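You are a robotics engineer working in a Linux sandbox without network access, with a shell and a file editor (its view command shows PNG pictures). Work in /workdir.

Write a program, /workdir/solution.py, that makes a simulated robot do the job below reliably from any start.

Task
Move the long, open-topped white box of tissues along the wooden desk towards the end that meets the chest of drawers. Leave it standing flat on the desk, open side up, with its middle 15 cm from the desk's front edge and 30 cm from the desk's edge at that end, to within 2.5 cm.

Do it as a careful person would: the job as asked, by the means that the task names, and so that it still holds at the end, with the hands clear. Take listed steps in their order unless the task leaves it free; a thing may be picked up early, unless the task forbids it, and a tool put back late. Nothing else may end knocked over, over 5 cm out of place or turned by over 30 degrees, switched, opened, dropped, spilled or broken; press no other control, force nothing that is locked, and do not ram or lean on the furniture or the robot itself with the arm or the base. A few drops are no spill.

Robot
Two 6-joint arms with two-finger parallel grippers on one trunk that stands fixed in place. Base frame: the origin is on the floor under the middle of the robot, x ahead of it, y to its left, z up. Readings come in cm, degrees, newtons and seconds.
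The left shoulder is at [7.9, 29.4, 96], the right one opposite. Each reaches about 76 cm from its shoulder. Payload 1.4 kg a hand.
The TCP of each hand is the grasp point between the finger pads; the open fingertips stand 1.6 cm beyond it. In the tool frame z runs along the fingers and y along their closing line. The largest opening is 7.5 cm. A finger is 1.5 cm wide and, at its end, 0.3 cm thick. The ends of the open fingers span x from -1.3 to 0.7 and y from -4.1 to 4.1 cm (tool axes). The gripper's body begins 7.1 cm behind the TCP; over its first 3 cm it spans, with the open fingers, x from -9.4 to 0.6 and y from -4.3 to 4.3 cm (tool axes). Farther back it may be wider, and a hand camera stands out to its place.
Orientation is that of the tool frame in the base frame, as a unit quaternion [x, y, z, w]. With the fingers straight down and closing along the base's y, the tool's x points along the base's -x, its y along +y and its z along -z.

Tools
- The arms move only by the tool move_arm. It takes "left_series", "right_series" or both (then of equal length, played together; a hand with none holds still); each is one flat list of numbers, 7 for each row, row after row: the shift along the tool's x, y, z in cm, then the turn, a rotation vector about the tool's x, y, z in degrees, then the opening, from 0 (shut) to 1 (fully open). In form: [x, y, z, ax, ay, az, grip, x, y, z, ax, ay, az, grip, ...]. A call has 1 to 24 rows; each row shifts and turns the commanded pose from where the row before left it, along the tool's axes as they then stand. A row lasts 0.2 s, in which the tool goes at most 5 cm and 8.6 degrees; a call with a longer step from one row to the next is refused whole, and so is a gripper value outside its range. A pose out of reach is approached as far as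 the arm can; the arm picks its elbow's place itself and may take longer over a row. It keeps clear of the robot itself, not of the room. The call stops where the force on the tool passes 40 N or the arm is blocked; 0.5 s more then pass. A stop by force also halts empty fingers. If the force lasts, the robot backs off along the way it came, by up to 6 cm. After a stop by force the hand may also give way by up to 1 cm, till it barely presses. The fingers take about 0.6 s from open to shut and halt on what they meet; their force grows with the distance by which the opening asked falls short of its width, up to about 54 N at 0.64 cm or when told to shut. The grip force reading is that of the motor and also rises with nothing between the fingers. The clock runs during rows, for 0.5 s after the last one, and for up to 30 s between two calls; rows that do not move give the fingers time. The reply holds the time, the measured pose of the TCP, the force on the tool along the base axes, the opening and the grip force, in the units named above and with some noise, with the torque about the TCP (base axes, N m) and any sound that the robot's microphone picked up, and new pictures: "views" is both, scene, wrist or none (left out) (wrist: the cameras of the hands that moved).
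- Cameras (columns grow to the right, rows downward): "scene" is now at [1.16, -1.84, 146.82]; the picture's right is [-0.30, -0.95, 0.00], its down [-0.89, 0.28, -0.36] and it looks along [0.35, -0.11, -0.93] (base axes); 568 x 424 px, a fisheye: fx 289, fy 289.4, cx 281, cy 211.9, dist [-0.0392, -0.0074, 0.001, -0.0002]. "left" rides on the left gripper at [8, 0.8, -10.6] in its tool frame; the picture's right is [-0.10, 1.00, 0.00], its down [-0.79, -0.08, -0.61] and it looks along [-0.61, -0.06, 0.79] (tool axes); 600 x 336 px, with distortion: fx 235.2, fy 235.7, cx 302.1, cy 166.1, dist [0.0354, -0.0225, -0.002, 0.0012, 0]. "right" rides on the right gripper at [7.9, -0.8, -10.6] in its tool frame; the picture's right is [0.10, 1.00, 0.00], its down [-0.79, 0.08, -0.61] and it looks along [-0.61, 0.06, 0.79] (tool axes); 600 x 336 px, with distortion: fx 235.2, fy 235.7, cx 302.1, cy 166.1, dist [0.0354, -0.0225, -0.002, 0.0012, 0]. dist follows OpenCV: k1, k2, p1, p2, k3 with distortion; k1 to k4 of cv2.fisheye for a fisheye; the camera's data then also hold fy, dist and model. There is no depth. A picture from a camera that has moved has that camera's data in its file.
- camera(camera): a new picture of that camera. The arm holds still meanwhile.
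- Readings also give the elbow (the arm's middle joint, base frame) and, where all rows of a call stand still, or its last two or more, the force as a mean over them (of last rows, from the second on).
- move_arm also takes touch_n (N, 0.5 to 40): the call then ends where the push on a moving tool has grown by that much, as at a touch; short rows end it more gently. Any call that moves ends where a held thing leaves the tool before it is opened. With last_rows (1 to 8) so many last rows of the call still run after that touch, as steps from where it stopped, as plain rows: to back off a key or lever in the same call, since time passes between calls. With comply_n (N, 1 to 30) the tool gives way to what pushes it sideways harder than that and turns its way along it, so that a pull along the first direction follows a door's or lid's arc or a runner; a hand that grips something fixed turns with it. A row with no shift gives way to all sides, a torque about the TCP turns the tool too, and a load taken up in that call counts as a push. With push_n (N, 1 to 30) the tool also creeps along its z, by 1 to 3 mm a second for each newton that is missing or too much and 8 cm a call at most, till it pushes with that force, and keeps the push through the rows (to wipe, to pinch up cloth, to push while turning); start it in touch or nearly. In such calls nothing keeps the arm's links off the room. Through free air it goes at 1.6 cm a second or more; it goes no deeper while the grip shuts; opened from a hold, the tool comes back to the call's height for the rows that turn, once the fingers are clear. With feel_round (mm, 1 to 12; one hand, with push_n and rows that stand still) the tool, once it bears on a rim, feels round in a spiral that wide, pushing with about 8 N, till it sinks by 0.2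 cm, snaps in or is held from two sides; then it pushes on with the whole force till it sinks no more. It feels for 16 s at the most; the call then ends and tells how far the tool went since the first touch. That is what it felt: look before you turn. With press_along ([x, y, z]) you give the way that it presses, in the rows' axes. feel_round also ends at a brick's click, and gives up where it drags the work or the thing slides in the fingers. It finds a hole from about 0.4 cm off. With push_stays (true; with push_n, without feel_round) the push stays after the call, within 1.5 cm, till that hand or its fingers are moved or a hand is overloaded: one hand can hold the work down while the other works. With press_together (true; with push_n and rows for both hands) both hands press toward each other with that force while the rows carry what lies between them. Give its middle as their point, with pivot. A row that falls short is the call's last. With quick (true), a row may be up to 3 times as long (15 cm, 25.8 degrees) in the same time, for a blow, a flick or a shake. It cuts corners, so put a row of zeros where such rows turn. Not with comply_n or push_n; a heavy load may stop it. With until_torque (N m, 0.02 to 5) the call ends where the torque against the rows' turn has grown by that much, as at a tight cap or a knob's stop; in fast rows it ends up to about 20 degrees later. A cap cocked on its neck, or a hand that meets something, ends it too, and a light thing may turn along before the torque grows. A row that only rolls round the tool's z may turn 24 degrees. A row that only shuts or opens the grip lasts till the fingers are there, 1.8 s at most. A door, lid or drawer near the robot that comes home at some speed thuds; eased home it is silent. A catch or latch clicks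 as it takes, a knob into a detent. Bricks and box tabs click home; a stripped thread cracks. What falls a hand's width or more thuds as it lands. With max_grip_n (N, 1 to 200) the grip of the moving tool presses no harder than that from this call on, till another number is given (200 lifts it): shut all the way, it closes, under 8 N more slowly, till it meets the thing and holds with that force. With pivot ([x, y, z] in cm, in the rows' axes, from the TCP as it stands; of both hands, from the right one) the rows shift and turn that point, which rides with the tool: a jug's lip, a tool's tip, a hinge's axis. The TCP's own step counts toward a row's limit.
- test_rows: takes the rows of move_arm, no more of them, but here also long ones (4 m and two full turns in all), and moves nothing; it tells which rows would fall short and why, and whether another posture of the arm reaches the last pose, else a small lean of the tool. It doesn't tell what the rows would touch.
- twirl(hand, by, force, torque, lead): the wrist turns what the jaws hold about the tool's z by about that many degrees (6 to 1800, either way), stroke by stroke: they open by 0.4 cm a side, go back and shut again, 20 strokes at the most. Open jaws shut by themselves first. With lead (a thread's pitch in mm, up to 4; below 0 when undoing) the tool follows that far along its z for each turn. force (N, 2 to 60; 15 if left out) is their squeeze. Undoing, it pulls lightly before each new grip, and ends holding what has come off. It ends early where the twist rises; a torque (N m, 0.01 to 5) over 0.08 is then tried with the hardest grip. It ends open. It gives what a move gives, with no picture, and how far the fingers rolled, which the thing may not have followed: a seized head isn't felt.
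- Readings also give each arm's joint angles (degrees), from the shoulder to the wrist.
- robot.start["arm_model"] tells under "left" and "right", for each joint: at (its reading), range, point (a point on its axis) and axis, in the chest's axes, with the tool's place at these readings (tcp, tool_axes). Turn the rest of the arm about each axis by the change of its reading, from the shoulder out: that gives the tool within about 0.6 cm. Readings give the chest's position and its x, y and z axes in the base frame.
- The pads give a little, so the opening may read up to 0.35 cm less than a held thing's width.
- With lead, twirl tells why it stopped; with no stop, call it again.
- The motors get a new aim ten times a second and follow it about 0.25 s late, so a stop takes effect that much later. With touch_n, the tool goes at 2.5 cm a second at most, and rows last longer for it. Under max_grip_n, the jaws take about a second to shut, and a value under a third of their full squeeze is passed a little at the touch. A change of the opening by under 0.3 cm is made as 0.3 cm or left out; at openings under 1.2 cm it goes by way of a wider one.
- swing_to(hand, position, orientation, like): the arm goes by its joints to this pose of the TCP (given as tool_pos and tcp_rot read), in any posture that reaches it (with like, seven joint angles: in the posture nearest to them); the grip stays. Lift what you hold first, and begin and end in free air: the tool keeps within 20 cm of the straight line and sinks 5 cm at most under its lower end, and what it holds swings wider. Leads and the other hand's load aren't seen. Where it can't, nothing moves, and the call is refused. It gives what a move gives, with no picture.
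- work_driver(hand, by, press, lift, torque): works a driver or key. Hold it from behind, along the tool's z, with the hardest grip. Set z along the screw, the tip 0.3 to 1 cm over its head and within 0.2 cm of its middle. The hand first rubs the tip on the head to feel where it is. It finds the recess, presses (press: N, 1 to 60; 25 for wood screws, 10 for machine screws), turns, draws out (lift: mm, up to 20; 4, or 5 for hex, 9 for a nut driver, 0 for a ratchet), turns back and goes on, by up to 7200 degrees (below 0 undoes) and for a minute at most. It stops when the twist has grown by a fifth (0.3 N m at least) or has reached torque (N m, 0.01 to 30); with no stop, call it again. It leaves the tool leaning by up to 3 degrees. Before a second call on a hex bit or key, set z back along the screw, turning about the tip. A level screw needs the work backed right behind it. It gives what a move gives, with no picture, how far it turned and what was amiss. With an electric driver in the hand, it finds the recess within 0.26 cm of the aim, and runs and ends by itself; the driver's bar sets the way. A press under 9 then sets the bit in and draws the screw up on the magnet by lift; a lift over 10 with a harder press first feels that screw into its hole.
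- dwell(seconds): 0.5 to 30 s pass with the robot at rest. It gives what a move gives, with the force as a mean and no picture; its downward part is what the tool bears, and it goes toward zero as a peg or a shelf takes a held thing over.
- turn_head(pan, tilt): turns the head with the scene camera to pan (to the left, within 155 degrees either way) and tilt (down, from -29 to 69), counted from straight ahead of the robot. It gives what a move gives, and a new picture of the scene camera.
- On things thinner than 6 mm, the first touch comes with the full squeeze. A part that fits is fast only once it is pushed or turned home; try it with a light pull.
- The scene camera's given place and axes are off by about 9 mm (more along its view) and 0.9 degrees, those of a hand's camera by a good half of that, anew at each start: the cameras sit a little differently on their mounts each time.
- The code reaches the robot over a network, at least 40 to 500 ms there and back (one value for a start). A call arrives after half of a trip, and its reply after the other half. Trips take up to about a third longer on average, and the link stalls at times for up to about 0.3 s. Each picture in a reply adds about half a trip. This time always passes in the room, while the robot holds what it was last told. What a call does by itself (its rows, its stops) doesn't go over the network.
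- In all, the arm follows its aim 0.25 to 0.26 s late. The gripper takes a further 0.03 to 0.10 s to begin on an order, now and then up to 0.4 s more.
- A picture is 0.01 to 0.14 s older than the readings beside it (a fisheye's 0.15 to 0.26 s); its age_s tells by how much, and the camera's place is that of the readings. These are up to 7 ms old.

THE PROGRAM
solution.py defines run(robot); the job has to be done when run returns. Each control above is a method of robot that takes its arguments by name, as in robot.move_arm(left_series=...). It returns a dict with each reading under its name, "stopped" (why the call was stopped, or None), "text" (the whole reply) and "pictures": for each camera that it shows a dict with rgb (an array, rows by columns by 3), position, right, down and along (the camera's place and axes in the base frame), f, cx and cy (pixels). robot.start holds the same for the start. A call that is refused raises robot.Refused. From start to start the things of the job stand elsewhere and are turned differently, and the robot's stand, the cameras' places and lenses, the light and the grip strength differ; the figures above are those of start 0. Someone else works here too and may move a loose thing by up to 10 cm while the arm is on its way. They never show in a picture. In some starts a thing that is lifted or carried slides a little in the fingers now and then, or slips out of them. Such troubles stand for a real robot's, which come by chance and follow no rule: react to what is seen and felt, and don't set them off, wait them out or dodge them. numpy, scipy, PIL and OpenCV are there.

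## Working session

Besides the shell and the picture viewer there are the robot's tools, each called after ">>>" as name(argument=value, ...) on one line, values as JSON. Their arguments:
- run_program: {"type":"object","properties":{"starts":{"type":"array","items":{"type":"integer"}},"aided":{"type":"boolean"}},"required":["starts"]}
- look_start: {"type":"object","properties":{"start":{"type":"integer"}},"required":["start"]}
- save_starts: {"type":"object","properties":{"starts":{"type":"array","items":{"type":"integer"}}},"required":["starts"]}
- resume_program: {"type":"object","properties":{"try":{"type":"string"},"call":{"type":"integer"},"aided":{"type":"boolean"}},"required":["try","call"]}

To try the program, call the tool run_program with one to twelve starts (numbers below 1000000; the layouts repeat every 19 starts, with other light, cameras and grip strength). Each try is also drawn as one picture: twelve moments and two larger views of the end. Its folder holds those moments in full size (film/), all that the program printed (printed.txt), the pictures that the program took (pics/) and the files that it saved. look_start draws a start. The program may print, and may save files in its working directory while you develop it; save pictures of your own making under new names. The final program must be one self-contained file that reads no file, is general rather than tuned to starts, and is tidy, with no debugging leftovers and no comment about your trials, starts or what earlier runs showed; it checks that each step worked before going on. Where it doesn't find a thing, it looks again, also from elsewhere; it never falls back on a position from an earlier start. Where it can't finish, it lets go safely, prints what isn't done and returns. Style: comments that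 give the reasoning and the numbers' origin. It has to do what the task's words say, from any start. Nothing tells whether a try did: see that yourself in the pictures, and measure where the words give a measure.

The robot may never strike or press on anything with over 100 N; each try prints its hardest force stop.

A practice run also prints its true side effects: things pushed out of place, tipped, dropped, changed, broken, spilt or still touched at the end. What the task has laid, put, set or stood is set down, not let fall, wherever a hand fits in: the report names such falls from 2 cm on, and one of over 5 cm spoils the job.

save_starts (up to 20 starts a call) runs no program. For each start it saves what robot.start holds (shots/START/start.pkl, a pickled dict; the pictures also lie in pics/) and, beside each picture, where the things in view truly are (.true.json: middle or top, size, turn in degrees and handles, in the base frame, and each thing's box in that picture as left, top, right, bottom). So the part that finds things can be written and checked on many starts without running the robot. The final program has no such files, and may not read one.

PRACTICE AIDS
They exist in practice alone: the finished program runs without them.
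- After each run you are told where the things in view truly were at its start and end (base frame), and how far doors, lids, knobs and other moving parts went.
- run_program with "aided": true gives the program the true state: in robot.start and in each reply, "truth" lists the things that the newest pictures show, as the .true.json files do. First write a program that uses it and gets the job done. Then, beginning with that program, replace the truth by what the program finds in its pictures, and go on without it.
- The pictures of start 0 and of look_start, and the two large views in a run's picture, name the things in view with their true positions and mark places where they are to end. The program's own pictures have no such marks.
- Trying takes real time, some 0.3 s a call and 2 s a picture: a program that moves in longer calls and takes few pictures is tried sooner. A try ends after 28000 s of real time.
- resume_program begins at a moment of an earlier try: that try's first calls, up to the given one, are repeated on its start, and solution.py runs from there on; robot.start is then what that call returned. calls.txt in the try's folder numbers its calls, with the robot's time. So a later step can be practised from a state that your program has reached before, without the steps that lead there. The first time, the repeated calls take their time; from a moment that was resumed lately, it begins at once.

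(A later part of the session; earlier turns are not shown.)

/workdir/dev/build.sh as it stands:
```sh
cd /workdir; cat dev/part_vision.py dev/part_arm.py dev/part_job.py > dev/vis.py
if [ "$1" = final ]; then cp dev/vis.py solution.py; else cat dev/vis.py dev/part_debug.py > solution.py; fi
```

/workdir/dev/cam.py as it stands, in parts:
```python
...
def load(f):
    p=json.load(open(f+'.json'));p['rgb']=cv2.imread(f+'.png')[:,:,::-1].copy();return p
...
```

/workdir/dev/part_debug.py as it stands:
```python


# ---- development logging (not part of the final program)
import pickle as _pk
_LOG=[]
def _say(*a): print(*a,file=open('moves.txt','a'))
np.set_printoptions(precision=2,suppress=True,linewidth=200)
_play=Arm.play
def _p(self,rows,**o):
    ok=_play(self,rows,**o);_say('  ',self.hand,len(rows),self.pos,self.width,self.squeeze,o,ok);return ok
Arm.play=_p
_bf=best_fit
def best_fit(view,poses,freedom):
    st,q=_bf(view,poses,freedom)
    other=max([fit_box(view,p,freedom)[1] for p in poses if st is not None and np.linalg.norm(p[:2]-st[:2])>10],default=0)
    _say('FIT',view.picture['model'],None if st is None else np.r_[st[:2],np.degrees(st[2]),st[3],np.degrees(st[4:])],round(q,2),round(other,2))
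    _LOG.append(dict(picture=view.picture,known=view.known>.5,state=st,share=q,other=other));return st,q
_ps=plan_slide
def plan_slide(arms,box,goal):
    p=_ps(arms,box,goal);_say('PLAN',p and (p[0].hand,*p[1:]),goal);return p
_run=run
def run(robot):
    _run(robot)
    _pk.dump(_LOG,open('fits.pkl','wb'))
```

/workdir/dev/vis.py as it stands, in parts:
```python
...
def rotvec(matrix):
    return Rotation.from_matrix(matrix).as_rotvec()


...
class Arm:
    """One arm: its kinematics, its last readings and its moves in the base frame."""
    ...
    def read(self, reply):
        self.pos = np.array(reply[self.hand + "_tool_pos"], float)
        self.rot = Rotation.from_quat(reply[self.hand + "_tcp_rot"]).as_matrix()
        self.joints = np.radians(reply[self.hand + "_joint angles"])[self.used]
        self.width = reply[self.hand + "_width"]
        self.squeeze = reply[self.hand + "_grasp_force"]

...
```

>>> run_program(starts=[21,22,24,26,27,28,29,31,33,34,35,36])

```text
start 21: the program ran to its end; ended at 89 s after 52 calls; force stops 0; side effects: none; picture: runs/007_start21/film.png
truly, at the start (base frame, cm): tissue box middle [47.8, -26.0, 78.6], turned -90.0 degrees; desk front strip top [49.5, -40.0, 75.0], turned -90.0 degrees; cable drawer middle [56.2, -13.7, 64.4], slid to 0.0 (shut 0.0, open 31.2); pencil drawer middle [56.2, 31.5, 64.4], slid to 0.0 (shut 0.0, open 31.2); right drawstring middle [75.7, 5.4, 78.4]; front tripod leg middle [76.5, 9.8, 76.9], turned to -0.0 degrees (shut 0.0, open 55.0); lower tripod leg middle [77.0, 9.8, 75.6], turned to -0.0 degrees (shut 0.0, open 55.0); folded mini tripod middle [77.0, 4.1, 76.3], turned -96.0 degrees
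truly, at the end (base frame, cm): tissue box middle [50.7, 24.8, 78.6], turned -93.0 degrees; desk front strip top [49.5, -40.0, 75.0], turned -90.0 degrees
truly, parts that move: cable drawer slides from 0 (shut) to 312 (open) mm: 0 at the start, 0 to 0 on the way, 0 at the end; pencil drawer slides from 0 (shut) to 312 (open) mm: 0 at the start, 0 to 0 on the way, 0 at the end; front tripod leg turns from 0 (shut) to 55 (open) degrees: -0 at the start, -0 to -0 on the way, -0 at the end; lower tripod leg turns from 0 (shut) to 55 (open) degrees: -0 at the start, -0 to -0 on the way, -0 at the end; top desk drawer slides from 0 (shut) to 343 (open) mm: 0 at the start, 0 to 0 on the way, 0 at the end; kettle switch turns from 0 (shut) to 14 (open) degrees: 0 at the start, 0 to 0 on the way, 0 at the end; rear tripod leg turns from 0 (shut) to 55 (open) degrees: -0 at the start, -0 to -0 on the way, -0 at the end
The box's middle is 11.9 cm from the front edge and 80.3 cm from the end.
The box has been moved.
The box's middle is 17.4 cm from the front edge and 78.4 cm from the end.
The box's middle is 15.8 cm from the front edge and 39.9 cm from the end.
The box's middle is 14.6 cm from the front edge and 29.8 cm from the end.
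Done: the box stands in its place and the hands are clear.

start 22: the program ran to its end; ended at 97 s after 55 calls; force stops 0; side effects: none; picture: runs/007_start22/film.png
truly, at the start (base frame, cm): tissue box middle [57.1, -29.3, 78.6], turned -90.0 degrees; desk front strip top [49.5, -45.0, 75.0], turned -90.0 degrees; pencil drawer middle [56.2, 26.5, 64.4], slid to 0.0 (shut 0.0, open 31.2)
truly, at the end (base frame, cm): tissue box middle [50.2, 20.4, 78.6], turned -93.0 degrees; desk front strip top [49.5, -45.0, 75.0], turned -90.0 degrees
truly, parts that move: pencil drawer slides from 0 (shut) to 312 (open) mm: 0 at the start, 0 to 0 on the way, 0 at the end; cable drawer slides from 0 (shut) to 312 (open) mm: 0 at the start, 0 to 0 on the way, 0 at the end; top desk drawer slides from 0 (shut) to 343 (open) mm: 0 at the start, 0 to 0 on the way, 0 at the end; kettle switch turns from 0 (shut) to 14 (open) degrees: 0 at the start, 0 to 0 on the way, 0 at the end; front tripod leg turns from 0 (shut) to 55 (open) degrees: -0 at the start, -0 to -0 on the way, -0 at the end; lower tripod leg turns from 0 (shut) to 55 (open) degrees: -0 at the start, -0 to -0 on the way, -0 at the end; rear tripod leg turns from 0 (shut) to 55 (open) degrees: -0 at the start, -0 to -0 on the way, -0 at the end
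The box's middle is 21.2 cm from the front edge and 79.6 cm from the end.
The box's middle is 16.6 cm from the front edge and 43.7 cm from the end.
The box has been moved.
The box's middle is 8.9 cm from the front edge and 42.4 cm from the end.
The box's middle is 14.1 cm from the front edge and 30.0 cm from the end.
Done: the box stands in its place and the hands are clear.

start 24: the program ran to its end; ended at 86 s after 60 calls; force stops 0; side effects: none; picture: runs/007_start24/film.png
truly, at the start (base frame, cm): tissue box middle [45.1, -15.3, 78.6], turned -90.0 degrees; desk front strip top [49.5, -45.0, 75.0], turned -90.0 degrees; plug charger middle [71.2, -55.0, 76.2], turned -86.0 degrees; top desk drawer middle [57.3, -65.0, 59.9], slid to 0.0 (shut 0.0, open 34.3); plug of reel number fifteen middle [68.8, -68.6, 77.2], turned 6.0 degrees; pencil drawer middle [56.2, 26.5, 64.4], slid to 0.0 (shut 0.0, open 31.2)
truly, at the end (base frame, cm): tissue box middle [50.7, 18.6, 78.6], turned -93.0 degrees; desk front strip top [49.5, -45.0, 75.0], turned -90.0 degrees
truly, parts that move: top desk drawer slides from 0 (shut) to 343 (open) mm: 0 at the start, 0 to 0 on the way, 0 at the end; pencil drawer slides from 0 (shut) to 312 (open) mm: 0 at the start, 0 to 0 on the way, 0 at the end; cable drawer slides from 0 (shut) to 312 (open) mm: 0 at the start, 0 to 0 on the way, 0 at the end; front tripod leg turns from 0 (shut) to 55 (open) degrees: -0 at the start, -0 to -0 on the way, -0 at the end; lower tripod leg turns from 0 (shut) to 55 (open) degrees: -0 at the start, -0 to -0 on the way, -0 at the end; rear tripod leg turns from 0 (shut) to 55 (open) degrees: -0 at the start, -0 to -0 on the way, -0 at the end
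The box's middle is 9.1 cm from the front edge and 63.5 cm from the end.
The box's middle is 13.6 cm from the front edge and 37.4 cm from the end.
The box's middle is 14.4 cm from the front edge and 30.5 cm from the end.
Done: the box stands in its place and the hands are clear.

start 26: the program ran to its end; ended at 48 s after 27 calls; force stops 0; side effects: none; picture: runs/007_start26/film.png
truly, at the start (base frame, cm): tissue box middle [46.2, -35.0, 78.6], turned -90.0 degrees; desk front strip top [49.5, -50.0, 75.0], turned -90.0 degrees
truly, at the end (base frame, cm): tissue box middle [51.3, 14.5, 78.6], turned -90.0 degrees; desk front strip top [49.5, -50.0, 75.0], turned -90.0 degrees
truly, parts that move: cable drawer slides from 0 (shut) to 312 (open) mm: 0 at the start, 0 to 0 on the way, 0 at the end; top desk drawer slides from 0 (shut) to 343 (open) mm: 0 at the start, 0 to 0 on the way, 0 at the end; front tripod leg turns from 0 (shut) to 55 (open) degrees: -0 at the start, -0 to -0 on the way, -0 at the end; lower tripod leg turns from 0 (shut) to 55 (open) degrees: -0 at the start, -0 to -0 on the way, -0 at the end; hard case clasp turns from 0 (shut) to 100 (open) degrees: 0 at the start, 0 to 0 on the way, 0 at the end; rear tripod leg turns from 0 (shut) to 55 (open) degrees: -0 at the start, -0 to -0 on the way, -0 at the end; pencil drawer slides from 0 (shut) to 312 (open) mm: 0 at the start, 0 to 0 on the way, 0 at the end
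The box's middle is 10.7 cm from the front edge and 80.5 cm from the end.
The box's middle is 15.3 cm from the front edge and 30.4 cm from the end.
Done: the box stands in its place and the hands are clear.

start 27: the program ran to its end; ended at 73 s after 40 calls; force stops 0; side effects: none; picture: runs/007_start27/film.png
truly, at the start (base frame, cm): tissue box middle [59.9, -12.5, 78.6], turned -90.0 degrees; desk front strip top [54.5, -50.0, 75.0], turned -90.0 degrees; pencil drawer middle [61.2, 21.5, 64.4], slid to 0.0 (shut 0.0, open 31.2)
truly, at the end (base frame, cm): tissue box middle [56.2, 15.4, 78.6], turned -91.0 degrees; desk front strip top [54.5, -50.0, 75.0], turned -90.0 degrees
truly, parts that move: pencil drawer slides from 0 (shut) to 312 (open) mm: 0 at the start, 0 to 0 on the way, 0 at the end; cable drawer slides from 0 (shut) to 312 (open) mm: 0 at the start, 0 to 0 on the way, 0 at the end; front tripod leg turns from 0 (shut) to 55 (open) degrees: -0 at the start, -0 to -0 on the way, -0 at the end; lower tripod leg turns from 0 (shut) to 55 (open) degrees: -0 at the start, -0 to -0 on the way, -0 at the end; rear tripod leg turns from 0 (shut) to 55 (open) degrees: -0 at the start, -0 to -0 on the way, -0 at the end; hard case clasp turns from 0 (shut) to 100 (open) degrees: 0 at the start, 0 to 0 on the way, 0 at the end
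The box's middle is 19.2 cm from the front edge and 57.2 cm from the end.
The box's middle is 17.1 cm from the front edge and 43.6 cm from the end.
The box's middle is 15.3 cm from the front edge and 29.8 cm from the end.
Done: the box stands in its place and the hands are clear.

start 28: the program ran to its end; ended at 50 s after 27 calls; force stops 0; side effects: none; picture: runs/007_start28/film.png
truly, at the start (base frame, cm): tissue box middle [55.6, -35.3, 78.6], turned -90.0 degrees; desk front strip top [54.5, -50.0, 75.0], turned -90.0 degrees
truly, at the end (base frame, cm): tissue box middle [56.4, 14.1, 78.6], turned -89.0 degrees; desk front strip top [54.5, -50.0, 75.0], turned -90.0 degrees
truly, parts that move: cable drawer slides from 0 (shut) to 312 (open) mm: 0 at the start, 0 to 0 on the way, 0 at the end; top desk drawer slides from 0 (shut) to 343 (open) mm: 0 at the start, 0 to 0 on the way, 0 at the end; kettle switch turns from 0 (shut) to 14 (open) degrees: 0 at the start, 0 to 0 on the way, 0 at the end; front tripod leg turns from 0 (shut) to 55 (open) degrees: -0 at the start, -0 to -0 on the way, -0 at the end; lower tripod leg turns from 0 (shut) to 55 (open) degrees: -0 at the start, -0 to -0 on the way, -0 at the end; hard case clasp turns from 0 (shut) to 100 (open) degrees: 0 at the start, 0 to 0 on the way, 0 at the end; rear tripod leg turns from 0 (shut) to 55 (open) degrees: -0 at the start, -0 to -0 on the way, -0 at the end; pencil drawer slides from 0 (shut) to 312 (open) mm: 0 at the start, 0 to 0 on the way, 0 at the end
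The box's middle is 14.6 cm from the front edge and 78.6 cm from the end.
The box's middle is 15.1 cm from the front edge and 30.2 cm from the end.
Done: the box stands in its place and the hands are clear.

start 29: the program ran to its end; ended at 45 s after 25 calls; force stops 0; side effects: none; picture: runs/007_start29/film.png
truly, at the start (base frame, cm): tissue box middle [53.0, -6.1, 78.6], turned -90.0 degrees; desk front strip top [44.5, -40.0, 75.0], turned -90.0 degrees; plug charger middle [66.2, -50.0, 76.2], turned -86.0 degrees; pencil drawer middle [51.2, 31.5, 64.4], slid to 0.0 (shut 0.0, open 31.2)
truly, at the end (base frame, cm): tissue box middle [46.3, 24.2, 78.6], turned -90.0 degrees; desk front strip top [44.5, -40.0, 75.0], turned -90.0 degrees
truly, parts that move: pencil drawer slides from 0 (shut) to 312 (open) mm: 0 at the start, 0 to 0 on the way, 0 at the end; cable drawer slides from 0 (shut) to 312 (open) mm: 0 at the start, 0 to 0 on the way, 0 at the end; front tripod leg turns from 0 (shut) to 55 (open) degrees: -0 at the start, -0 to -0 on the way, -0 at the end; lower tripod leg turns from 0 (shut) to 55 (open) degrees: -0 at the start, -0 to -0 on the way, -0 at the end; rear tripod leg turns from 0 (shut) to 55 (open) degrees: -0 at the start, -0 to -0 on the way, -0 at the end
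The box's middle is 21.7 cm from the front edge and 59.8 cm from the end.
The box's middle is 15.0 cm from the front edge and 30.2 cm from the end.
Done: the box stands in its place and the hands are clear.

start 31: the program ran to its end; ended at 115 s after 62 calls; force stops 0; side effects: none; picture: runs/007_start31/film.png
truly, at the start (base frame, cm): tissue box middle [58.2, -10.4, 78.6], turned -90.0 degrees; desk front strip top [49.5, -45.0, 75.0], turned -90.0 degrees; pencil drawer middle [56.2, 26.5, 64.4], slid to 0.0 (shut 0.0, open 31.2); left drawstring middle [75.1, 7.5, 78.2]
truly, at the end (base frame, cm): tissue box middle [50.6, 21.1, 78.6], turned -92.0 degrees; desk front strip top [49.5, -45.0, 75.0], turned -90.0 degrees
truly, parts that move: pencil drawer slides from 0 (shut) to 312 (open) mm: 0 at the start, 0 to 0 on the way, 0 at the end; cable drawer slides from 0 (shut) to 312 (open) mm: 0 at the start, 0 to 0 on the way, 0 at the end; front tripod leg turns from 0 (shut) to 55 (open) degrees: -0 at the start, -0 to -0 on the way, -0 at the end; lower tripod leg turns from 0 (shut) to 55 (open) degrees: -0 at the start, -0 to -0 on the way, -0 at the end; rear tripod leg turns from 0 (shut) to 55 (open) degrees: -0 at the start, -0 to -0 on the way, -0 at the end; hard case clasp turns from 0 (shut) to 100 (open) degrees: 0 at the start, 0 to 0 on the way, 0 at the end
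The box's middle is 22.7 cm from the front edge and 61.1 cm from the end.
The box's middle is 17.5 cm from the front edge and 42.0 cm from the end.
The box has been moved.
The box's middle is 20.2 cm from the front edge and 50.3 cm from the end.
The box's middle is 14.8 cm from the front edge and 30.0 cm from the end.
Done: the box stands in its place and the hands are clear.

start 33: the program ran to its end; ended at 51 s after 28 calls; force stops 1, the hardest at 40 N; side effects: none; picture: runs/007_start33/film.png
truly, at the start (base frame, cm): tissue box middle [55.1, -27.9, 78.6], turned -90.0 degrees; desk front strip top [49.5, -50.0, 75.0], turned -90.0 degrees; pencil drawer middle [56.2, 21.5, 64.4], slid to 0.0 (shut 0.0, open 31.2)
truly, at the end (base frame, cm): tissue box middle [51.5, 14.0, 78.6], turned -90.0 degrees; desk front strip top [49.5, -50.0, 75.0], turned -90.0 degrees
truly, parts that move: pencil drawer slides from 0 (shut) to 312 (open) mm: 0 at the start, 0 to 0 on the way, 0 at the end; cable drawer slides from 0 (shut) to 312 (open) mm: 0 at the start, 0 to 0 on the way, 0 at the end; top desk drawer slides from 0 (shut) to 343 (open) mm: 0 at the start, 0 to 0 on the way, 0 at the end; front tripod leg turns from 0 (shut) to 55 (open) degrees: -0 at the start, -0 to -0 on the way, -0 at the end; lower tripod leg turns from 0 (shut) to 55 (open) degrees: -0 at the start, -0 to -0 on the way, -0 at the end; rear tripod leg turns from 0 (shut) to 55 (open) degrees: -0 at the start, -0 to -0 on the way, -0 at the end
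The box's middle is 19.1 cm from the front edge and 71.7 cm from the end.
right arm: stopped in row 2 (right hand): the force on the tool passed its limit at 40 N (the readings are from after the stop); the commanded pose is now the measured one
The box's middle is 15.3 cm from the front edge and 30.5 cm from the end.
Done: the box stands in its place and the hands are clear.

start 34: the program ran to its end; ended at 72 s after 41 calls; force stops 0; side effects: none; picture: runs/007_start34/film.png
truly, at the start (base frame, cm): tissue box middle [42.5, -15.0, 78.6], turned -90.0 degrees; desk front strip top [44.5, -45.0, 75.0], turned -90.0 degrees; cable drawer middle [51.2, -18.7, 64.4], slid to 0.0 (shut 0.0, open 31.2); right drawstring middle [70.7, 0.4, 78.4]; right drawstring knot middle [72.8, -11.9, 75.4], turned -79.0 degrees; folded mini tripod middle [72.0, -0.9, 76.3], turned -96.0 degrees; left drawstring middle [70.1, 7.5, 78.2]; front tripod leg middle [71.5, 4.8, 76.9], turned to -0.0 degrees (shut 0.0, open 55.0); lower tripod leg middle [72.0, 4.8, 75.6], turned to -0.0 degrees (shut 0.0, open 55.0); rear tripod leg middle [72.9, 4.7, 76.7], turned to -0.0 degrees (shut 0.0, open 55.0); pencil drawer middle [51.2, 26.5, 64.4], slid to 0.0 (shut 0.0, open 31.2)
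truly, at the end (base frame, cm): tissue box middle [46.0, 19.9, 78.6], turned -91.0 degrees; desk front strip top [44.5, -45.0, 75.0], turned -90.0 degrees
truly, parts that move: cable drawer slides from 0 (shut) to 312 (open) mm: 0 at the start, 0 to 0 on the way, 0 at the end; front tripod leg turns from 0 (shut) to 55 (open) degrees: -0 at the start, -0 to -0 on the way, -0 at the end; lower tripod leg turns from 0 (shut) to 55 (open) degrees: -0 at the start, -0 to -0 on the way, -0 at the end; rear tripod leg turns from 0 (shut) to 55 (open) degrees: -0 at the start, -0 to -0 on the way, -0 at the end; pencil drawer slides from 0 (shut) to 312 (open) mm: 0 at the start, 0 to 0 on the way, 0 at the end
The box's middle is 11.6 cm from the front edge and 64.4 cm from the end.
The box's middle is 14.7 cm from the front edge and 33.9 cm from the end.
The box's middle is 14.8 cm from the front edge and 30.0 cm from the end.
Done: the box stands in its place and the hands are clear.

start 35: the program ran to its end; ended at 118 s after 57 calls; force stops 0; side effects: none; picture: runs/007_start35/film.png
truly, at the start (base frame, cm): tissue box middle [61.8, -21.9, 78.6], turned -90.0 degrees; desk front strip top [54.5, -40.0, 75.0], turned -90.0 degrees
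truly, at the end (base frame, cm): tissue box middle [55.7, 25.6, 78.6], turned -91.0 degrees; desk front strip top [54.5, -40.0, 75.0], turned -90.0 degrees
truly, parts that move: cable drawer slides from 0 (shut) to 312 (open) mm: 0 at the start, 0 to 0 on the way, 0 at the end; top desk drawer slides from 0 (shut) to 343 (open) mm: 0 at the start, 0 to 0 on the way, 0 at the end; kettle switch turns from 0 (shut) to 14 (open) degrees: 0 at the start, 0 to 0 on the way, 0 at the end; drum of reel number fifteen turns from 0 (shut) to 360 (open) degrees: -29 at the start, -29 to -29 on the way, -29 at the end; front tripod leg turns from 0 (shut) to 55 (open) degrees: -0 at the start, -0 to -0 on the way, -0 at the end; lower tripod leg turns from 0 (shut) to 55 (open) degrees: -0 at the start, -0 to -0 on the way, -0 at the end; hard case clasp turns from 0 (shut) to 100 (open) degrees: 0 at the start, 0 to 0 on the way, 0 at the end; rear tripod leg turns from 0 (shut) to 55 (open) degrees: -0 at the start, -0 to -0 on the way, -0 at the end
The box's middle is 21.0 cm from the front edge and 77.3 cm from the end.
The box's middle is 17.7 cm from the front edge and 51.4 cm from the end.
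The box's middle is 14.7 cm from the front edge and 30.0 cm from the end.
Done: the box stands in its place and the hands are clear.

start 36: the program ran to its end; ended at 94 s after 64 calls; force stops 0; side effects: none; picture: runs/007_start36/film.png
truly, at the start (base frame, cm): tissue box middle [52.5, -29.0, 78.6], turned -90.0 degrees; desk front strip top [49.5, -45.0, 75.0], turned -90.0 degrees; pencil drawer middle [56.2, 26.5, 64.4], slid to 0.0 (shut 0.0, open 31.2); left drawstring middle [75.1, 7.5, 78.2]
truly, at the end (base frame, cm): tissue box middle [51.0, 21.3, 78.6], turned -91.0 degrees; desk front strip top [49.5, -45.0, 75.0], turned -90.0 degrees
truly, parts that move: pencil drawer slides from 0 (shut) to 312 (open) mm: 0 at the start, 0 to 0 on the way, 0 at the end; cable drawer slides from 0 (shut) to 312 (open) mm: 0 at the start, 0 to 0 on the way, 0 at the end; top desk drawer slides from 0 (shut) to 343 (open) mm: 0 at the start, 0 to 0 on the way, 0 at the end; hard case clasp turns from 0 (shut) to 100 (open) degrees: 0 at the start, 0 to 0 on the way, 0 at the end; front tripod leg turns from 0 (shut) to 55 (open) degrees: -0 at the start, -0 to -0 on the way, -0 at the end; drum of reel number fifteen turns from 0 (shut) to 360 (open) degrees: -29 at the start, -29 to -29 on the way, -29 at the end; lower tripod leg turns from 0 (shut) to 55 (open) degrees: -0 at the start, -0 to -0 on the way, -0 at the end; rear tripod leg turns from 0 (shut) to 55 (open) degrees: -0 at the start, -0 to -0 on the way, -0 at the end
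The box's middle is 17.1 cm from the front edge and 81.7 cm from the end.
The box has been moved.
The box's middle is 22.6 cm from the front edge and 74.1 cm from the end.
The box's middle is 16.4 cm from the front edge and 38.5 cm from the end.
The box's middle is 15.2 cm from the front edge and 30.1 cm from the end.
Done: the box stands in its place and the hands are clear.
```

```bash
cd /workdir && ls runs/007_start33 runs/007_start33/pics && cat runs/007_start33/moves.txt && cut -c1-260 runs/007_start33/calls.txt
```

```text
runs/007_start33:
calls.txt
film
film.png
fits.pkl
moves.txt
pics
printed.txt
solution.py

runs/007_start33/pics:
000_left.json
000_left.png
000_right.json
000_right.png
000_scene.json
000_scene.png
004_scene.json
004_scene.png
005_scene.json
005_scene.png
009_right.json
009_right.png
011_scene.json
011_scene.png
013_scene.json
013_scene.png
016_scene.json
016_scene.png
018_scene.json
018_scene.png
020_scene.json
020_scene.png
022_scene.json
022_scene.png
024_scene.json
024_scene.png
032_scene.json
032_scene.png
033_scene.json
033_scene.png
   left 16 [13.96 55.08 99.54] 7.5 0.0 {} True
   right 12 [ 13.96 -54.96  99.76] 7.5 0.1 {} True
FIT fisheye [ 55.82 -27.94  89.25   0.    -0.     0.  ] 1.0 0.41
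PLAN ('right', 2, 25, array([52.1 , 13.77,  1.56])) [52.1  13.77  1.56]
   right 2 [ 13.95 -54.97  99.77] 7.5 0.0 {} True
   right 14 [ 46.   -34.74  93.51] 7.5 0.1 {} True
FIT radial [ 56.02 -27.83  88.68   1.15   1.67  -2.21] 0.9 0
   right 6 [ 52.84 -39.3   86.6 ] 7.5 0.2 {} True
FIT fisheye [ 55.84 -27.86  89.48   0.    -0.     0.  ] 0.75 0
   right 7 [ 55.4  -39.57  81.3 ] 7.5 0.0 {'touch_n': 18} True
FIT fisheye [ 55.83 -27.86  89.25   0.    -0.     0.  ] 0.71 0.18
   right 2 [ 55.68 -39.54  81.18] 0.42 13.4 {'max_grip_n': 12.0} True
FIT fisheye [ 55.77 -27.83  89.69   0.    -0.     0.  ] 0.7 0.21
   right 12 [ 54.74 -24.9   81.09] 0.4 12.0 {} True
FIT fisheye [ 55.   -13.96  89.25  -0.    -0.     0.  ] 0.68 0
   right 12 [52.66 -9.87 81.33] 0.4 12.4 {} True
FIT fisheye [53.25  0.09 89.06  0.    0.   -0.  ] 0.64 0
   right 11 [52.18  3.81 82.21] 0.4 11.0 {} True
FIT fisheye [52.14 12.69 89.75 -0.    0.    0.  ] 0.43 0
   right 3 [52.9   4.94 82.83] 0.4 12.0 {} True
FIT fisheye [52.32 13.22 89.96  0.    0.    0.  ] 0.38 0
   right 3 [52.17  4.16 81.53] 0.4 12.2 {} False
   right 2 [52.16  4.11 81.47] 7.5 0.1 {} True
   right 7 [47.46  4.31 90.62] 7.5 0.1 {} True
   right 28 [ 13.8  -54.96  99.64] 7.5 0.1 {} True
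FIT fisheye [52.4  13.24 89.61 -0.    0.    0.  ] 0.87 0.39
1 3.8 s move_arm
2 6.8 s move_arm
3 8.3 s turn_head
4 8.5 s camera
5 10.4 s move_arm
6 13.9 s move_arm
7 14.0 s camera
8 15.9 s move_arm
9 16.0 s camera
10 19.4 s move_arm
11 19.5 s camera
12 25.7 s move_arm
13 25.8 s camera
14 29.0 s move_arm
15 29.1 s camera
16 32.3 s move_arm
17 32.4 s camera
18 35.3 s move_arm
19 35.4 s camera
20 37.1 s move_arm
21 37.2 s camera
22 39.4 s move_arm
23 40.8 s move_arm
24 42.9 s move_arm
25 48.3 s move_arm
26 49.7 s move_arm
27 50.8 s turn_head
28 51.0 s camera
```

View /workdir/runs/007_start33/film.png

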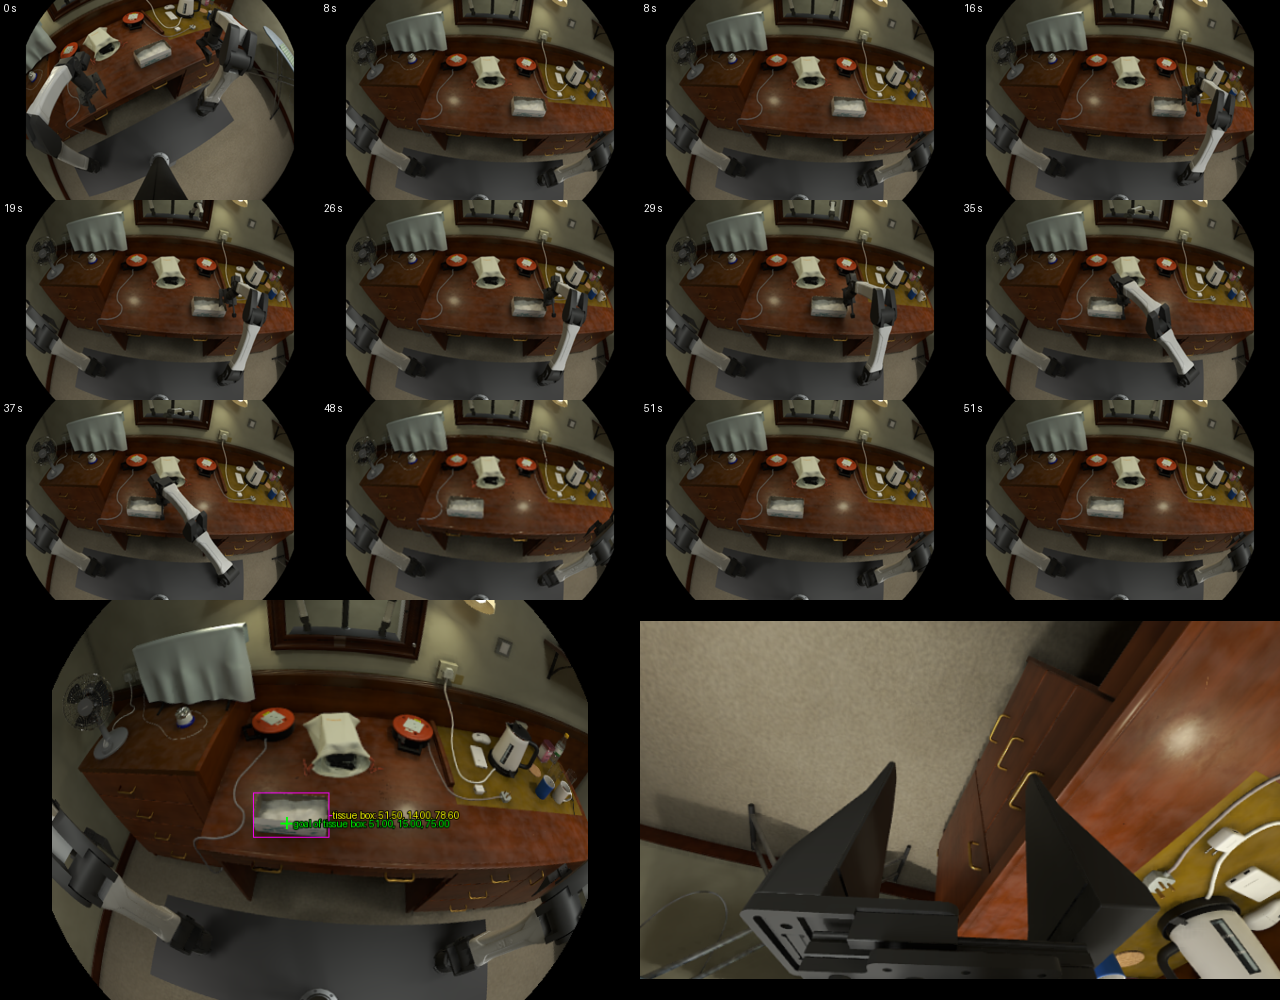

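```bash
cd /workdir && cat runs/007_start24/moves.txt; echo; cat runs/007_start36/moves.txt
```

```text
   left 16 [13.96 55.22 99.88] 7.5 0.0 {} True
   right 12 [ 14.02 -55.19  99.63] 7.5 0.1 {} True
FIT fisheye [ 45.21 -15.66  89.21  -0.    -0.    -0.  ] 0.83 0.4
PLAN ('right', 2, 15, array([50.27, 10.32,  1.56])) [51.72 17.74  1.56]
   right 2 [ 14.01 -55.18  99.64] 7.5 0.0 {} True
   right 14 [ 37.81 -22.59  94.48] 7.5 0.0 {} True
FIT radial [ 46.14 -14.32  87.54   0.35   1.58  -0.72] 0.78 0
   right 6 [ 44.04 -25.62  86.67] 7.5 0.0 {} True
FIT fisheye [ 45.22 -15.68  89.2   -0.    -0.    -0.  ] 0.69 0
   right 8 [ 46.07 -25.69  81.31] 7.5 0.1 {'touch_n': 18} True
FIT fisheye [ 45.22 -15.67  89.1   -0.    -0.    -0.  ] 0.63 0
   right 2 [ 46.06 -25.76  81.28] 0.31 15.2 {'max_grip_n': 12.0} True
FIT fisheye [ 45.18 -15.09  89.47  -0.    -0.    -0.  ] 0.64 0
   right 11 [ 48.83 -11.09  81.42] 0.31 15.2 {} True
FIT fisheye [48.23 -1.36 89.56 -0.    0.   -0.  ] 0.65 0
   right 9 [51.32  0.39 82.41] 0.34 16.4 {} True
FIT fisheye [50.22  9.18 89.5  -0.    0.    0.  ] 0.48 0
   right 3 [51.09  0.57 81.47] 0.32 12.1 {} True
FIT fisheye [50.27  9.45 89.15 -0.    0.    0.  ] 0.48 0
   right 2 [51.25  0.74 81.84] 0.34 12.2 {} True
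FIT fisheye [50.28  9.47 89.14 -0.    0.    0.  ] 0.45 0
   right 2 [51.16  0.68 81.66] 0.34 12.6 {} True
FIT fisheye [50.3   9.46 89.16 -0.    0.    0.  ] 0.47 0
   right 2 [51.12  0.65 81.67] 0.34 12.5 {} True
FIT fisheye [50.3   9.46 89.45 -0.    0.    0.  ] 0.47 0
   right 2 [51.    0.63 81.6 ] 0.34 12.8 {} True
FIT fisheye [50.26  9.45 88.92 -0.    0.    0.  ] 0.45 0
   right 2 [51.1   0.72 81.6 ] 0.34 12.9 {} True
FIT fisheye [50.27  9.43 89.08 -0.    0.    0.  ] 0.45 0
   right 2 [50.59  0.36 80.66] 0.34 13.1 {} True
FIT fisheye [50.29  9.44 89.13 -0.    0.    0.  ] 0.47 0
   right 2 [50.55  1.16 81.12] 0.34 13.2 {} True
FIT fisheye [50.2  10.2  89.24 -0.   -0.    0.  ] 0.43 0
   right 2 [50.82  2.41 81.15] 7.49 0.0 {} True
   right 7 [47.82  1.58 84.97] 7.49 0.2 {} True
   right 3 [48.15  1.86 87.  ] 7.49 0.0 {} True
   right 27 [ 13.58 -55.25  99.48] 7.49 0.0 {} True
FIT fisheye [50.19 10.34 88.95 -0.   -0.    0.  ] 0.86 0.41
PLAN ('left', 0, 15, array([51.71, 17.75,  1.56])) [51.71 17.75  1.56]
   left 2 [13.95 55.18 99.92] 7.5 0.1 {} True
   left 17 [42.51 16.84 94.67] 7.5 0.0 {} True
FIT radial [49.58 11.38 87.04  0.17  0.71  0.75] 0.77 0
   left 6 [48.71 22.9  86.92] 7.5 0.1 {} True
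FIT fisheye [50.2  10.33 88.93 -0.   -0.    0.  ] 0.85 0
   left 8 [50.69 22.55 81.21] 7.5 0.1 {'touch_n': 18} True
FIT fisheye [50.2  10.38 89.17 -0.   -0.    0.  ] 0.79 0.28
   left 2 [50.72 22.73 81.07] 0.36 19.8 {'max_grip_n': 12.0} True
FIT fisheye [50.44 10.36 90.36 -0.   -0.    0.  ] 0.82 0.31
   left 7 [52.19 29.77 81.04] 0.34 18.3 {} True
FIT fisheye [51.95 16.8  90.08  0.   -0.   -0.  ] 0.72 0
   left 2 [52.25 30.4  80.99] 0.34 18.3 {} True
FIT fisheye [52.   17.35 89.79  0.   -0.   -0.  ] 0.72 0
   left 2 [52.27 30.6  81.05] 0.34 18.0 {} True
FIT fisheye [51.75 17.53 88.6   0.   -0.   -0.  ] 0.71 0
   left 2 [52.15 31.06 80.98] 7.48 0.0 {} True
   left 7 [49.22 31.16 90.17] 7.48 0.0 {} True
   left 16 [ 13.85  55.57 100.06] 7.48 0.0 {} True
FIT fisheye [51.14 17.27 85.62 -0.    0.   -0.  ] 0.83 0.41

   left 16 [13.85 55.24 99.94] 7.49 0.2 {} True
   right 12 [ 13.89 -54.91  99.95] 7.49 0.1 {} True
FIT fisheye [ 52.7  -30.63  89.84   0.    -0.    -0.  ] 0.59 0.48
PLAN ('right', 2, 15, array([51.3 ,  9.15,  1.57])) [50.87 21.08  1.57]
   right 2 [ 13.9  -54.98  99.94] 7.49 0.0 {} True
   right 13 [ 45.51 -37.49  94.91] 7.49 0.1 {} True
FIT radial [ 52.52 -29.05  92.39  -0.52  -0.43   1.37] 0.83 0
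   right 6 [ 51.68 -40.53  86.27] 7.49 0.1 {} True
FIT fisheye [ 57.46 -23.77  93.23   0.     0.    -0.  ] 0.59 0.3
   right 4 [ 50.3  -40.63  89.73] 7.49 0.1 {} True
   right 14 [ 14.27 -55.35  99.96] 7.49 0.0 {} True
FIT fisheye [ 58.18 -22.99  93.33   0.     0.    -0.  ] 0.71 0.43
PLAN ('right', 2, 25, array([52.14, 13.44,  1.58])) [50.87 21.11  1.57]
   right 2 [ 14.26 -55.34  99.96] 7.49 0.2 {} True
   right 15 [ 48.32 -30.24  92.81] 7.49 0.1 {} True
FIT radial [ 58.1  -22.85  95.68  -0.39  -0.74  -0.02] 0.85 0
   right 6 [ 56.9  -34.35  86.37] 7.49 0.1 {} True
FIT fisheye [ 58.14 -23.02  93.19   0.     0.    -0.  ] 0.59 0.19
   right 8 [ 59.15 -34.29  80.57] 7.49 0.1 {'touch_n': 18} True
FIT fisheye [ 58.15 -22.97  93.09   0.     0.    -0.  ] 0.61 0.21
   right 2 [ 59.44 -34.33  80.39] 0.47 11.6 {'max_grip_n': 12.0} True
FIT fisheye [ 58.17 -23.18  92.99   0.     0.    -0.  ] 0.59 0.19
   right 12 [ 57.11 -20.12  80.35] 0.47 11.7 {} True
FIT fisheye [55.99 -9.05 92.07  0.    0.   -0.  ] 0.59 0
   right 12 [53.76 -5.32 80.59] 0.47 11.6 {} True
FIT fisheye [52.91  5.96 90.96  0.    0.   -0.  ] 0.49 0
   right 7 [53.17  2.28 80.6 ] 0.47 11.8 {} True
FIT fisheye [52.43 13.89 90.77  0.    0.   -0.  ] 0.36 0
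   right 2 [53.13  2.27 80.59] 0.47 12.0 {} True
FIT fisheye [52.41 13.87 90.59  0.    0.   -0.  ] 0.34 0
   right 2 [53.11  2.11 80.56] 0.47 12.0 {} True
FIT fisheye [52.38 13.86 90.34  0.    0.   -0.  ] 0.34 0
   right 2 [52.55  1.54 80.51] 0.43 10.7 {} True
FIT fisheye [51.71 13.29 90.66  0.    0.   -0.  ] 0.42 0
   right 2 [52.56  1.54 80.52] 0.43 10.8 {} True
FIT fisheye [51.71 13.28 90.77  0.    0.   -0.  ] 0.43 0
   right 2 [52.64  1.57 80.5 ] 0.43 11.0 {} True
FIT fisheye [51.75 13.31 90.6   0.    0.   -0.  ] 0.4 0
   right 2 [52.89  1.71 80.47] 0.47 11.1 {} True
FIT fisheye [52.02 13.43 90.68  0.    0.   -0.  ] 0.38 0
   right 2 [52.84  1.73 80.46] 7.45 0.0 {} True
   right 7 [48.69  1.47 89.31] 7.45 0.1 {} True
   right 27 [ 13.67 -54.87 100.13] 7.45 0.0 {} True
FIT fisheye [52.19 12.62 92.87  0.    0.   -0.  ] 0.66 0.51
PLAN ('left', 0, 15, array([50.87, 21.07,  1.57])) [50.87 21.07  1.57]
   left 2 [13.85 55.23 99.99] 7.49 0.1 {} True
   left 17 [43.89 18.61 94.5 ] 7.49 0.1 {} True
FIT radial [51.   12.81 91.86 -0.54 -1.36  3.58] 0.8 0.41
   left 6 [49.67 24.14 85.89] 7.49 0.0 {} True
FIT fisheye [52.17 12.61 92.72  0.    0.   -0.  ] 0.67 0.24
   left 8 [51.48 24.18 80.44] 7.49 0.1 {'touch_n': 18} True
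FIT fisheye [52.19 12.6  92.8   0.    0.   -0.  ] 0.66 0.19
   left 2 [51.48 24.32 80.17] 0.35 18.8 {'max_grip_n': 12.0} True
FIT fisheye [52.13 12.49 92.29  0.   -0.   -0.  ] 0.67 0.21
   left 7 [51.25 32.59 80.16] 0.35 16.5 {} True
FIT fisheye [51.29 20.64 88.97  0.   -0.    0.  ] 0.54 0.17
   left 2 [51.01 32.99 80.16] 0.35 17.4 {} True
FIT fisheye [51.19 21.07 89.51  0.   -0.    0.  ] 0.54 0.17
   left 2 [50.2  33.25 79.86] 7.49 0.1 {} True
   left 7 [47.01 33.15 90.34] 7.49 0.0 {} True
   left 14 [ 14.    55.49 100.  ] 7.49 0.2 {} True
FIT fisheye [51.04 21.04 88.9   0.   -0.   -0.  ] 0.59 0.49
```

```bash
cd /workdir && cat runs/007_start24/calls.txt | head -45 | tr '\n' ';'; echo; ls runs/007_start24/pics | grep png | tr '\n' ' '; python - <<'EOF'
p='dev/part_debug.py'
s=open(p).read()
s=s.replace('''_play=Arm.play
''','''_read=Arm.read
def _r(self,reply):
    _read(self,reply);self.last=reply
Arm.read=_r
_move=Arm.move
def _m(self,pos,rot,**o):
    ok=_move(self,pos,rot,**o)
    _say('      asked',np.array(pos),'err',self.pos-pos,'rot err',np.degrees(rotvec(self.rot@rot.T)),'F',self.last[self.hand+'_contact_force'],'T',self.last[self.hand+'_ft_torque'],'q',np.degrees(self.joints).round(1),'t',self.last['time_s'])
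    t=self.last['text'].split('\\n')
    _say('      text',[l for l in t if not l.startswith(('left_','right_','time_s','chest','head'))])
    return ok
Arm.move=_m
_play=Arm.play
''')
open(p,'w').write(s)
EOF
sh dev/build.sh; python -c "
import pickle;s=pickle.load(open('shots/5/start.pkl','rb'));print(s['arm_model']['right'])"
```

```text
1 3.8 s move_arm;2 6.9 s move_arm;3 8.1 s turn_head;4 8.3 s camera;5 10.5 s move_arm;6 13.9 s move_arm;7 14.1 s camera;8 16.1 s move_arm;9 16.2 s camera;10 19.6 s move_arm;11 19.8 s camera;12 25.5 s move_arm;13 25.7 s camera;14 28.6 s move_arm;15 28.8 s camera;16 31.4 s move_arm;17 31.6 s camera;18 33.1 s move_arm;19 33.2 s camera;20 34.2 s move_arm;21 34.4 s camera;22 35.4 s move_arm;23 35.5 s camera;24 36.5 s move_arm;25 36.7 s camera;26 37.7 s move_arm;27 37.8 s camera;28 38.8 s move_arm;29 39.2 s camera;30 40.1 s move_arm;31 40.3 s camera;32 41.5 s move_arm;33 41.6 s camera;34 43.2 s move_arm;35 44.9 s move_arm;36 45.7 s move_arm;37 51.2 s move_arm;38 52.5 s move_arm;39 53.7 s turn_head;40 53.9 s camera;41 56.2 s move_arm;42 60.3 s move_arm;43 60.5 s camera;44 62.5 s move_arm;45 62.7 s camera;
000_left.png 000_right.png 000_scene.png 004_scene.png 005_scene.png 009_right.png 011_scene.png 013_scene.png 016_scene.png 018_scene.png 020_scene.png 022_scene.png 024_scene.png 026_scene.png 028_scene.png 030_scene.png 032_scene.png 034_scene.png 036_scene.png 043_scene.png 044_scene.png 048_left.png 050_scene.png 052_scene.png 055_scene.png 057_scene.png 059_scene.png 061_scene.png 066_scene.png 067_scene.png {'at': [29.21, 12.48, 0.0, 85.37, 81.89, 89.62, 29.12], 'range': [[-148.0, 173.0], [-88.0, 118.0], [0.0, 0.0], [2.0, 175.0], [-88.0, 88.0], [2.0, 178.0], [-118.0, 118.0]], 'point': [[6.0, -30.0, -4.09], [7.74, -29.02, 0.0], [7.74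, -29.02, 0.0], [12.73, -26.24, 25.78], [34.63, -13.99, 28.37], [38.1, -12.05, 20.99], [34.66, -13.95, 17.44]], 'axis': [[0.0, 0.0, 1.0], [-0.488, 0.8728, 0.0], [0.0, 0.0, 0.0], [-0.488, 0.8728, 0.0], [-0.488, 0.8728, 0.0], [-0.8728, -0.488, -0.0045], [0.0007, 0.008, -1.0]], 'slides': [False, False, False, False, False, False, False], 'tcp': [30.27, -13.85, 4.34], 'tool_axes': [[-1.0, -0.0017, -0.0007], [-0.0017, 1.0, 0.008], [0.0007, 0.008, -1.0]]}
```

>>> run_program(starts=[24,33])

```text
start 24: the program ran to its end; ended at 84 s after 54 calls; force stops 0; side effects: none; picture: runs/008_start24/film.png
truly, at the start (base frame, cm): tissue box middle [45.1, -15.3, 78.6], turned -90.0 degrees; desk front strip top [49.5, -45.0, 75.0], turned -90.0 degrees; plug charger middle [71.2, -55.0, 76.2], turned -86.0 degrees; top desk drawer middle [57.3, -65.0, 59.9], slid to 0.0 (shut 0.0, open 34.3); plug of reel number fifteen middle [68.8, -68.6, 77.2], turned 6.0 degrees; pencil drawer middle [56.2, 26.5, 64.4], slid to 0.0 (shut 0.0, open 31.2)
truly, at the end (base frame, cm): tissue box middle [51.5, 19.0, 78.6], turned -90.0 degrees; desk front strip top [49.5, -45.0, 75.0], turned -90.0 degrees
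truly, parts that move: top desk drawer slides from 0 (shut) to 343 (open) mm: 0 at the start, 0 to 0 on the way, 0 at the end; pencil drawer slides from 0 (shut) to 312 (open) mm: 0 at the start, 0 to 0 on the way, 0 at the end; cable drawer slides from 0 (shut) to 312 (open) mm: 0 at the start, 0 to 0 on the way, 0 at the end; front tripod leg turns from 0 (shut) to 55 (open) degrees: -0 at the start, -0 to -0 on the way, -0 at the end; lower tripod leg turns from 0 (shut) to 55 (open) degrees: -0 at the start, -0 to -0 on the way, -0 at the end; rear tripod leg turns from 0 (shut) to 55 (open) degrees: -0 at the start, -0 to -0 on the way, -0 at the end
The box's middle is 9.1 cm from the front edge and 63.5 cm from the end.
The box's middle is 13.5 cm from the front edge and 37.4 cm from the end.
The box's middle is 15.2 cm from the front edge and 30.1 cm from the end.
Done: the box stands in its place and the hands are clear.

start 33: the program ran to its end; ended at 50 s after 28 calls; force stops 1, the hardest at 40 N; side effects: none; picture: runs/008_start33/film.png
truly, at the start (base frame, cm): tissue box middle [55.1, -27.9, 78.6], turned -90.0 degrees; desk front strip top [49.5, -50.0, 75.0], turned -90.0 degrees; pencil drawer middle [56.2, 21.5, 64.4], slid to 0.0 (shut 0.0, open 31.2)
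truly, at the end (base frame, cm): tissue box middle [51.6, 13.7, 78.6], turned -90.0 degrees; desk front strip top [49.5, -50.0, 75.0], turned -90.0 degrees
truly, parts that move: pencil drawer slides from 0 (shut) to 312 (open) mm: 0 at the start, 0 to 0 on the way, 0 at the end; cable drawer slides from 0 (shut) to 312 (open) mm: 0 at the start, 0 to 0 on the way, 0 at the end; top desk drawer slides from 0 (shut) to 343 (open) mm: 0 at the start, 0 to 0 on the way, 0 at the end; front tripod leg turns from 0 (shut) to 55 (open) degrees: -0 at the start, -0 to -0 on the way, -0 at the end; hard case clasp turns from 0 (shut) to 100 (open) degrees: 0 at the start, 0 to 0 on the way, 0 at the end; lower tripod leg turns from 0 (shut) to 55 (open) degrees: -0 at the start, -0 to -0 on the way, -0 at the end; rear tripod leg turns from 0 (shut) to 55 (open) degrees: -0 at the start, -0 to -0 on the way, -0 at the end
The box's middle is 19.1 cm from the front edge and 71.6 cm from the end.
right arm: stopped in row 2 (right hand): the force on the tool passed its limit at 40 N (the readings are from after the stop); the commanded pose is now the measured one
The box's middle is 15.4 cm from the front edge and 30.7 cm from the end.
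Done: the box stands in its place and the hands are clear.
```

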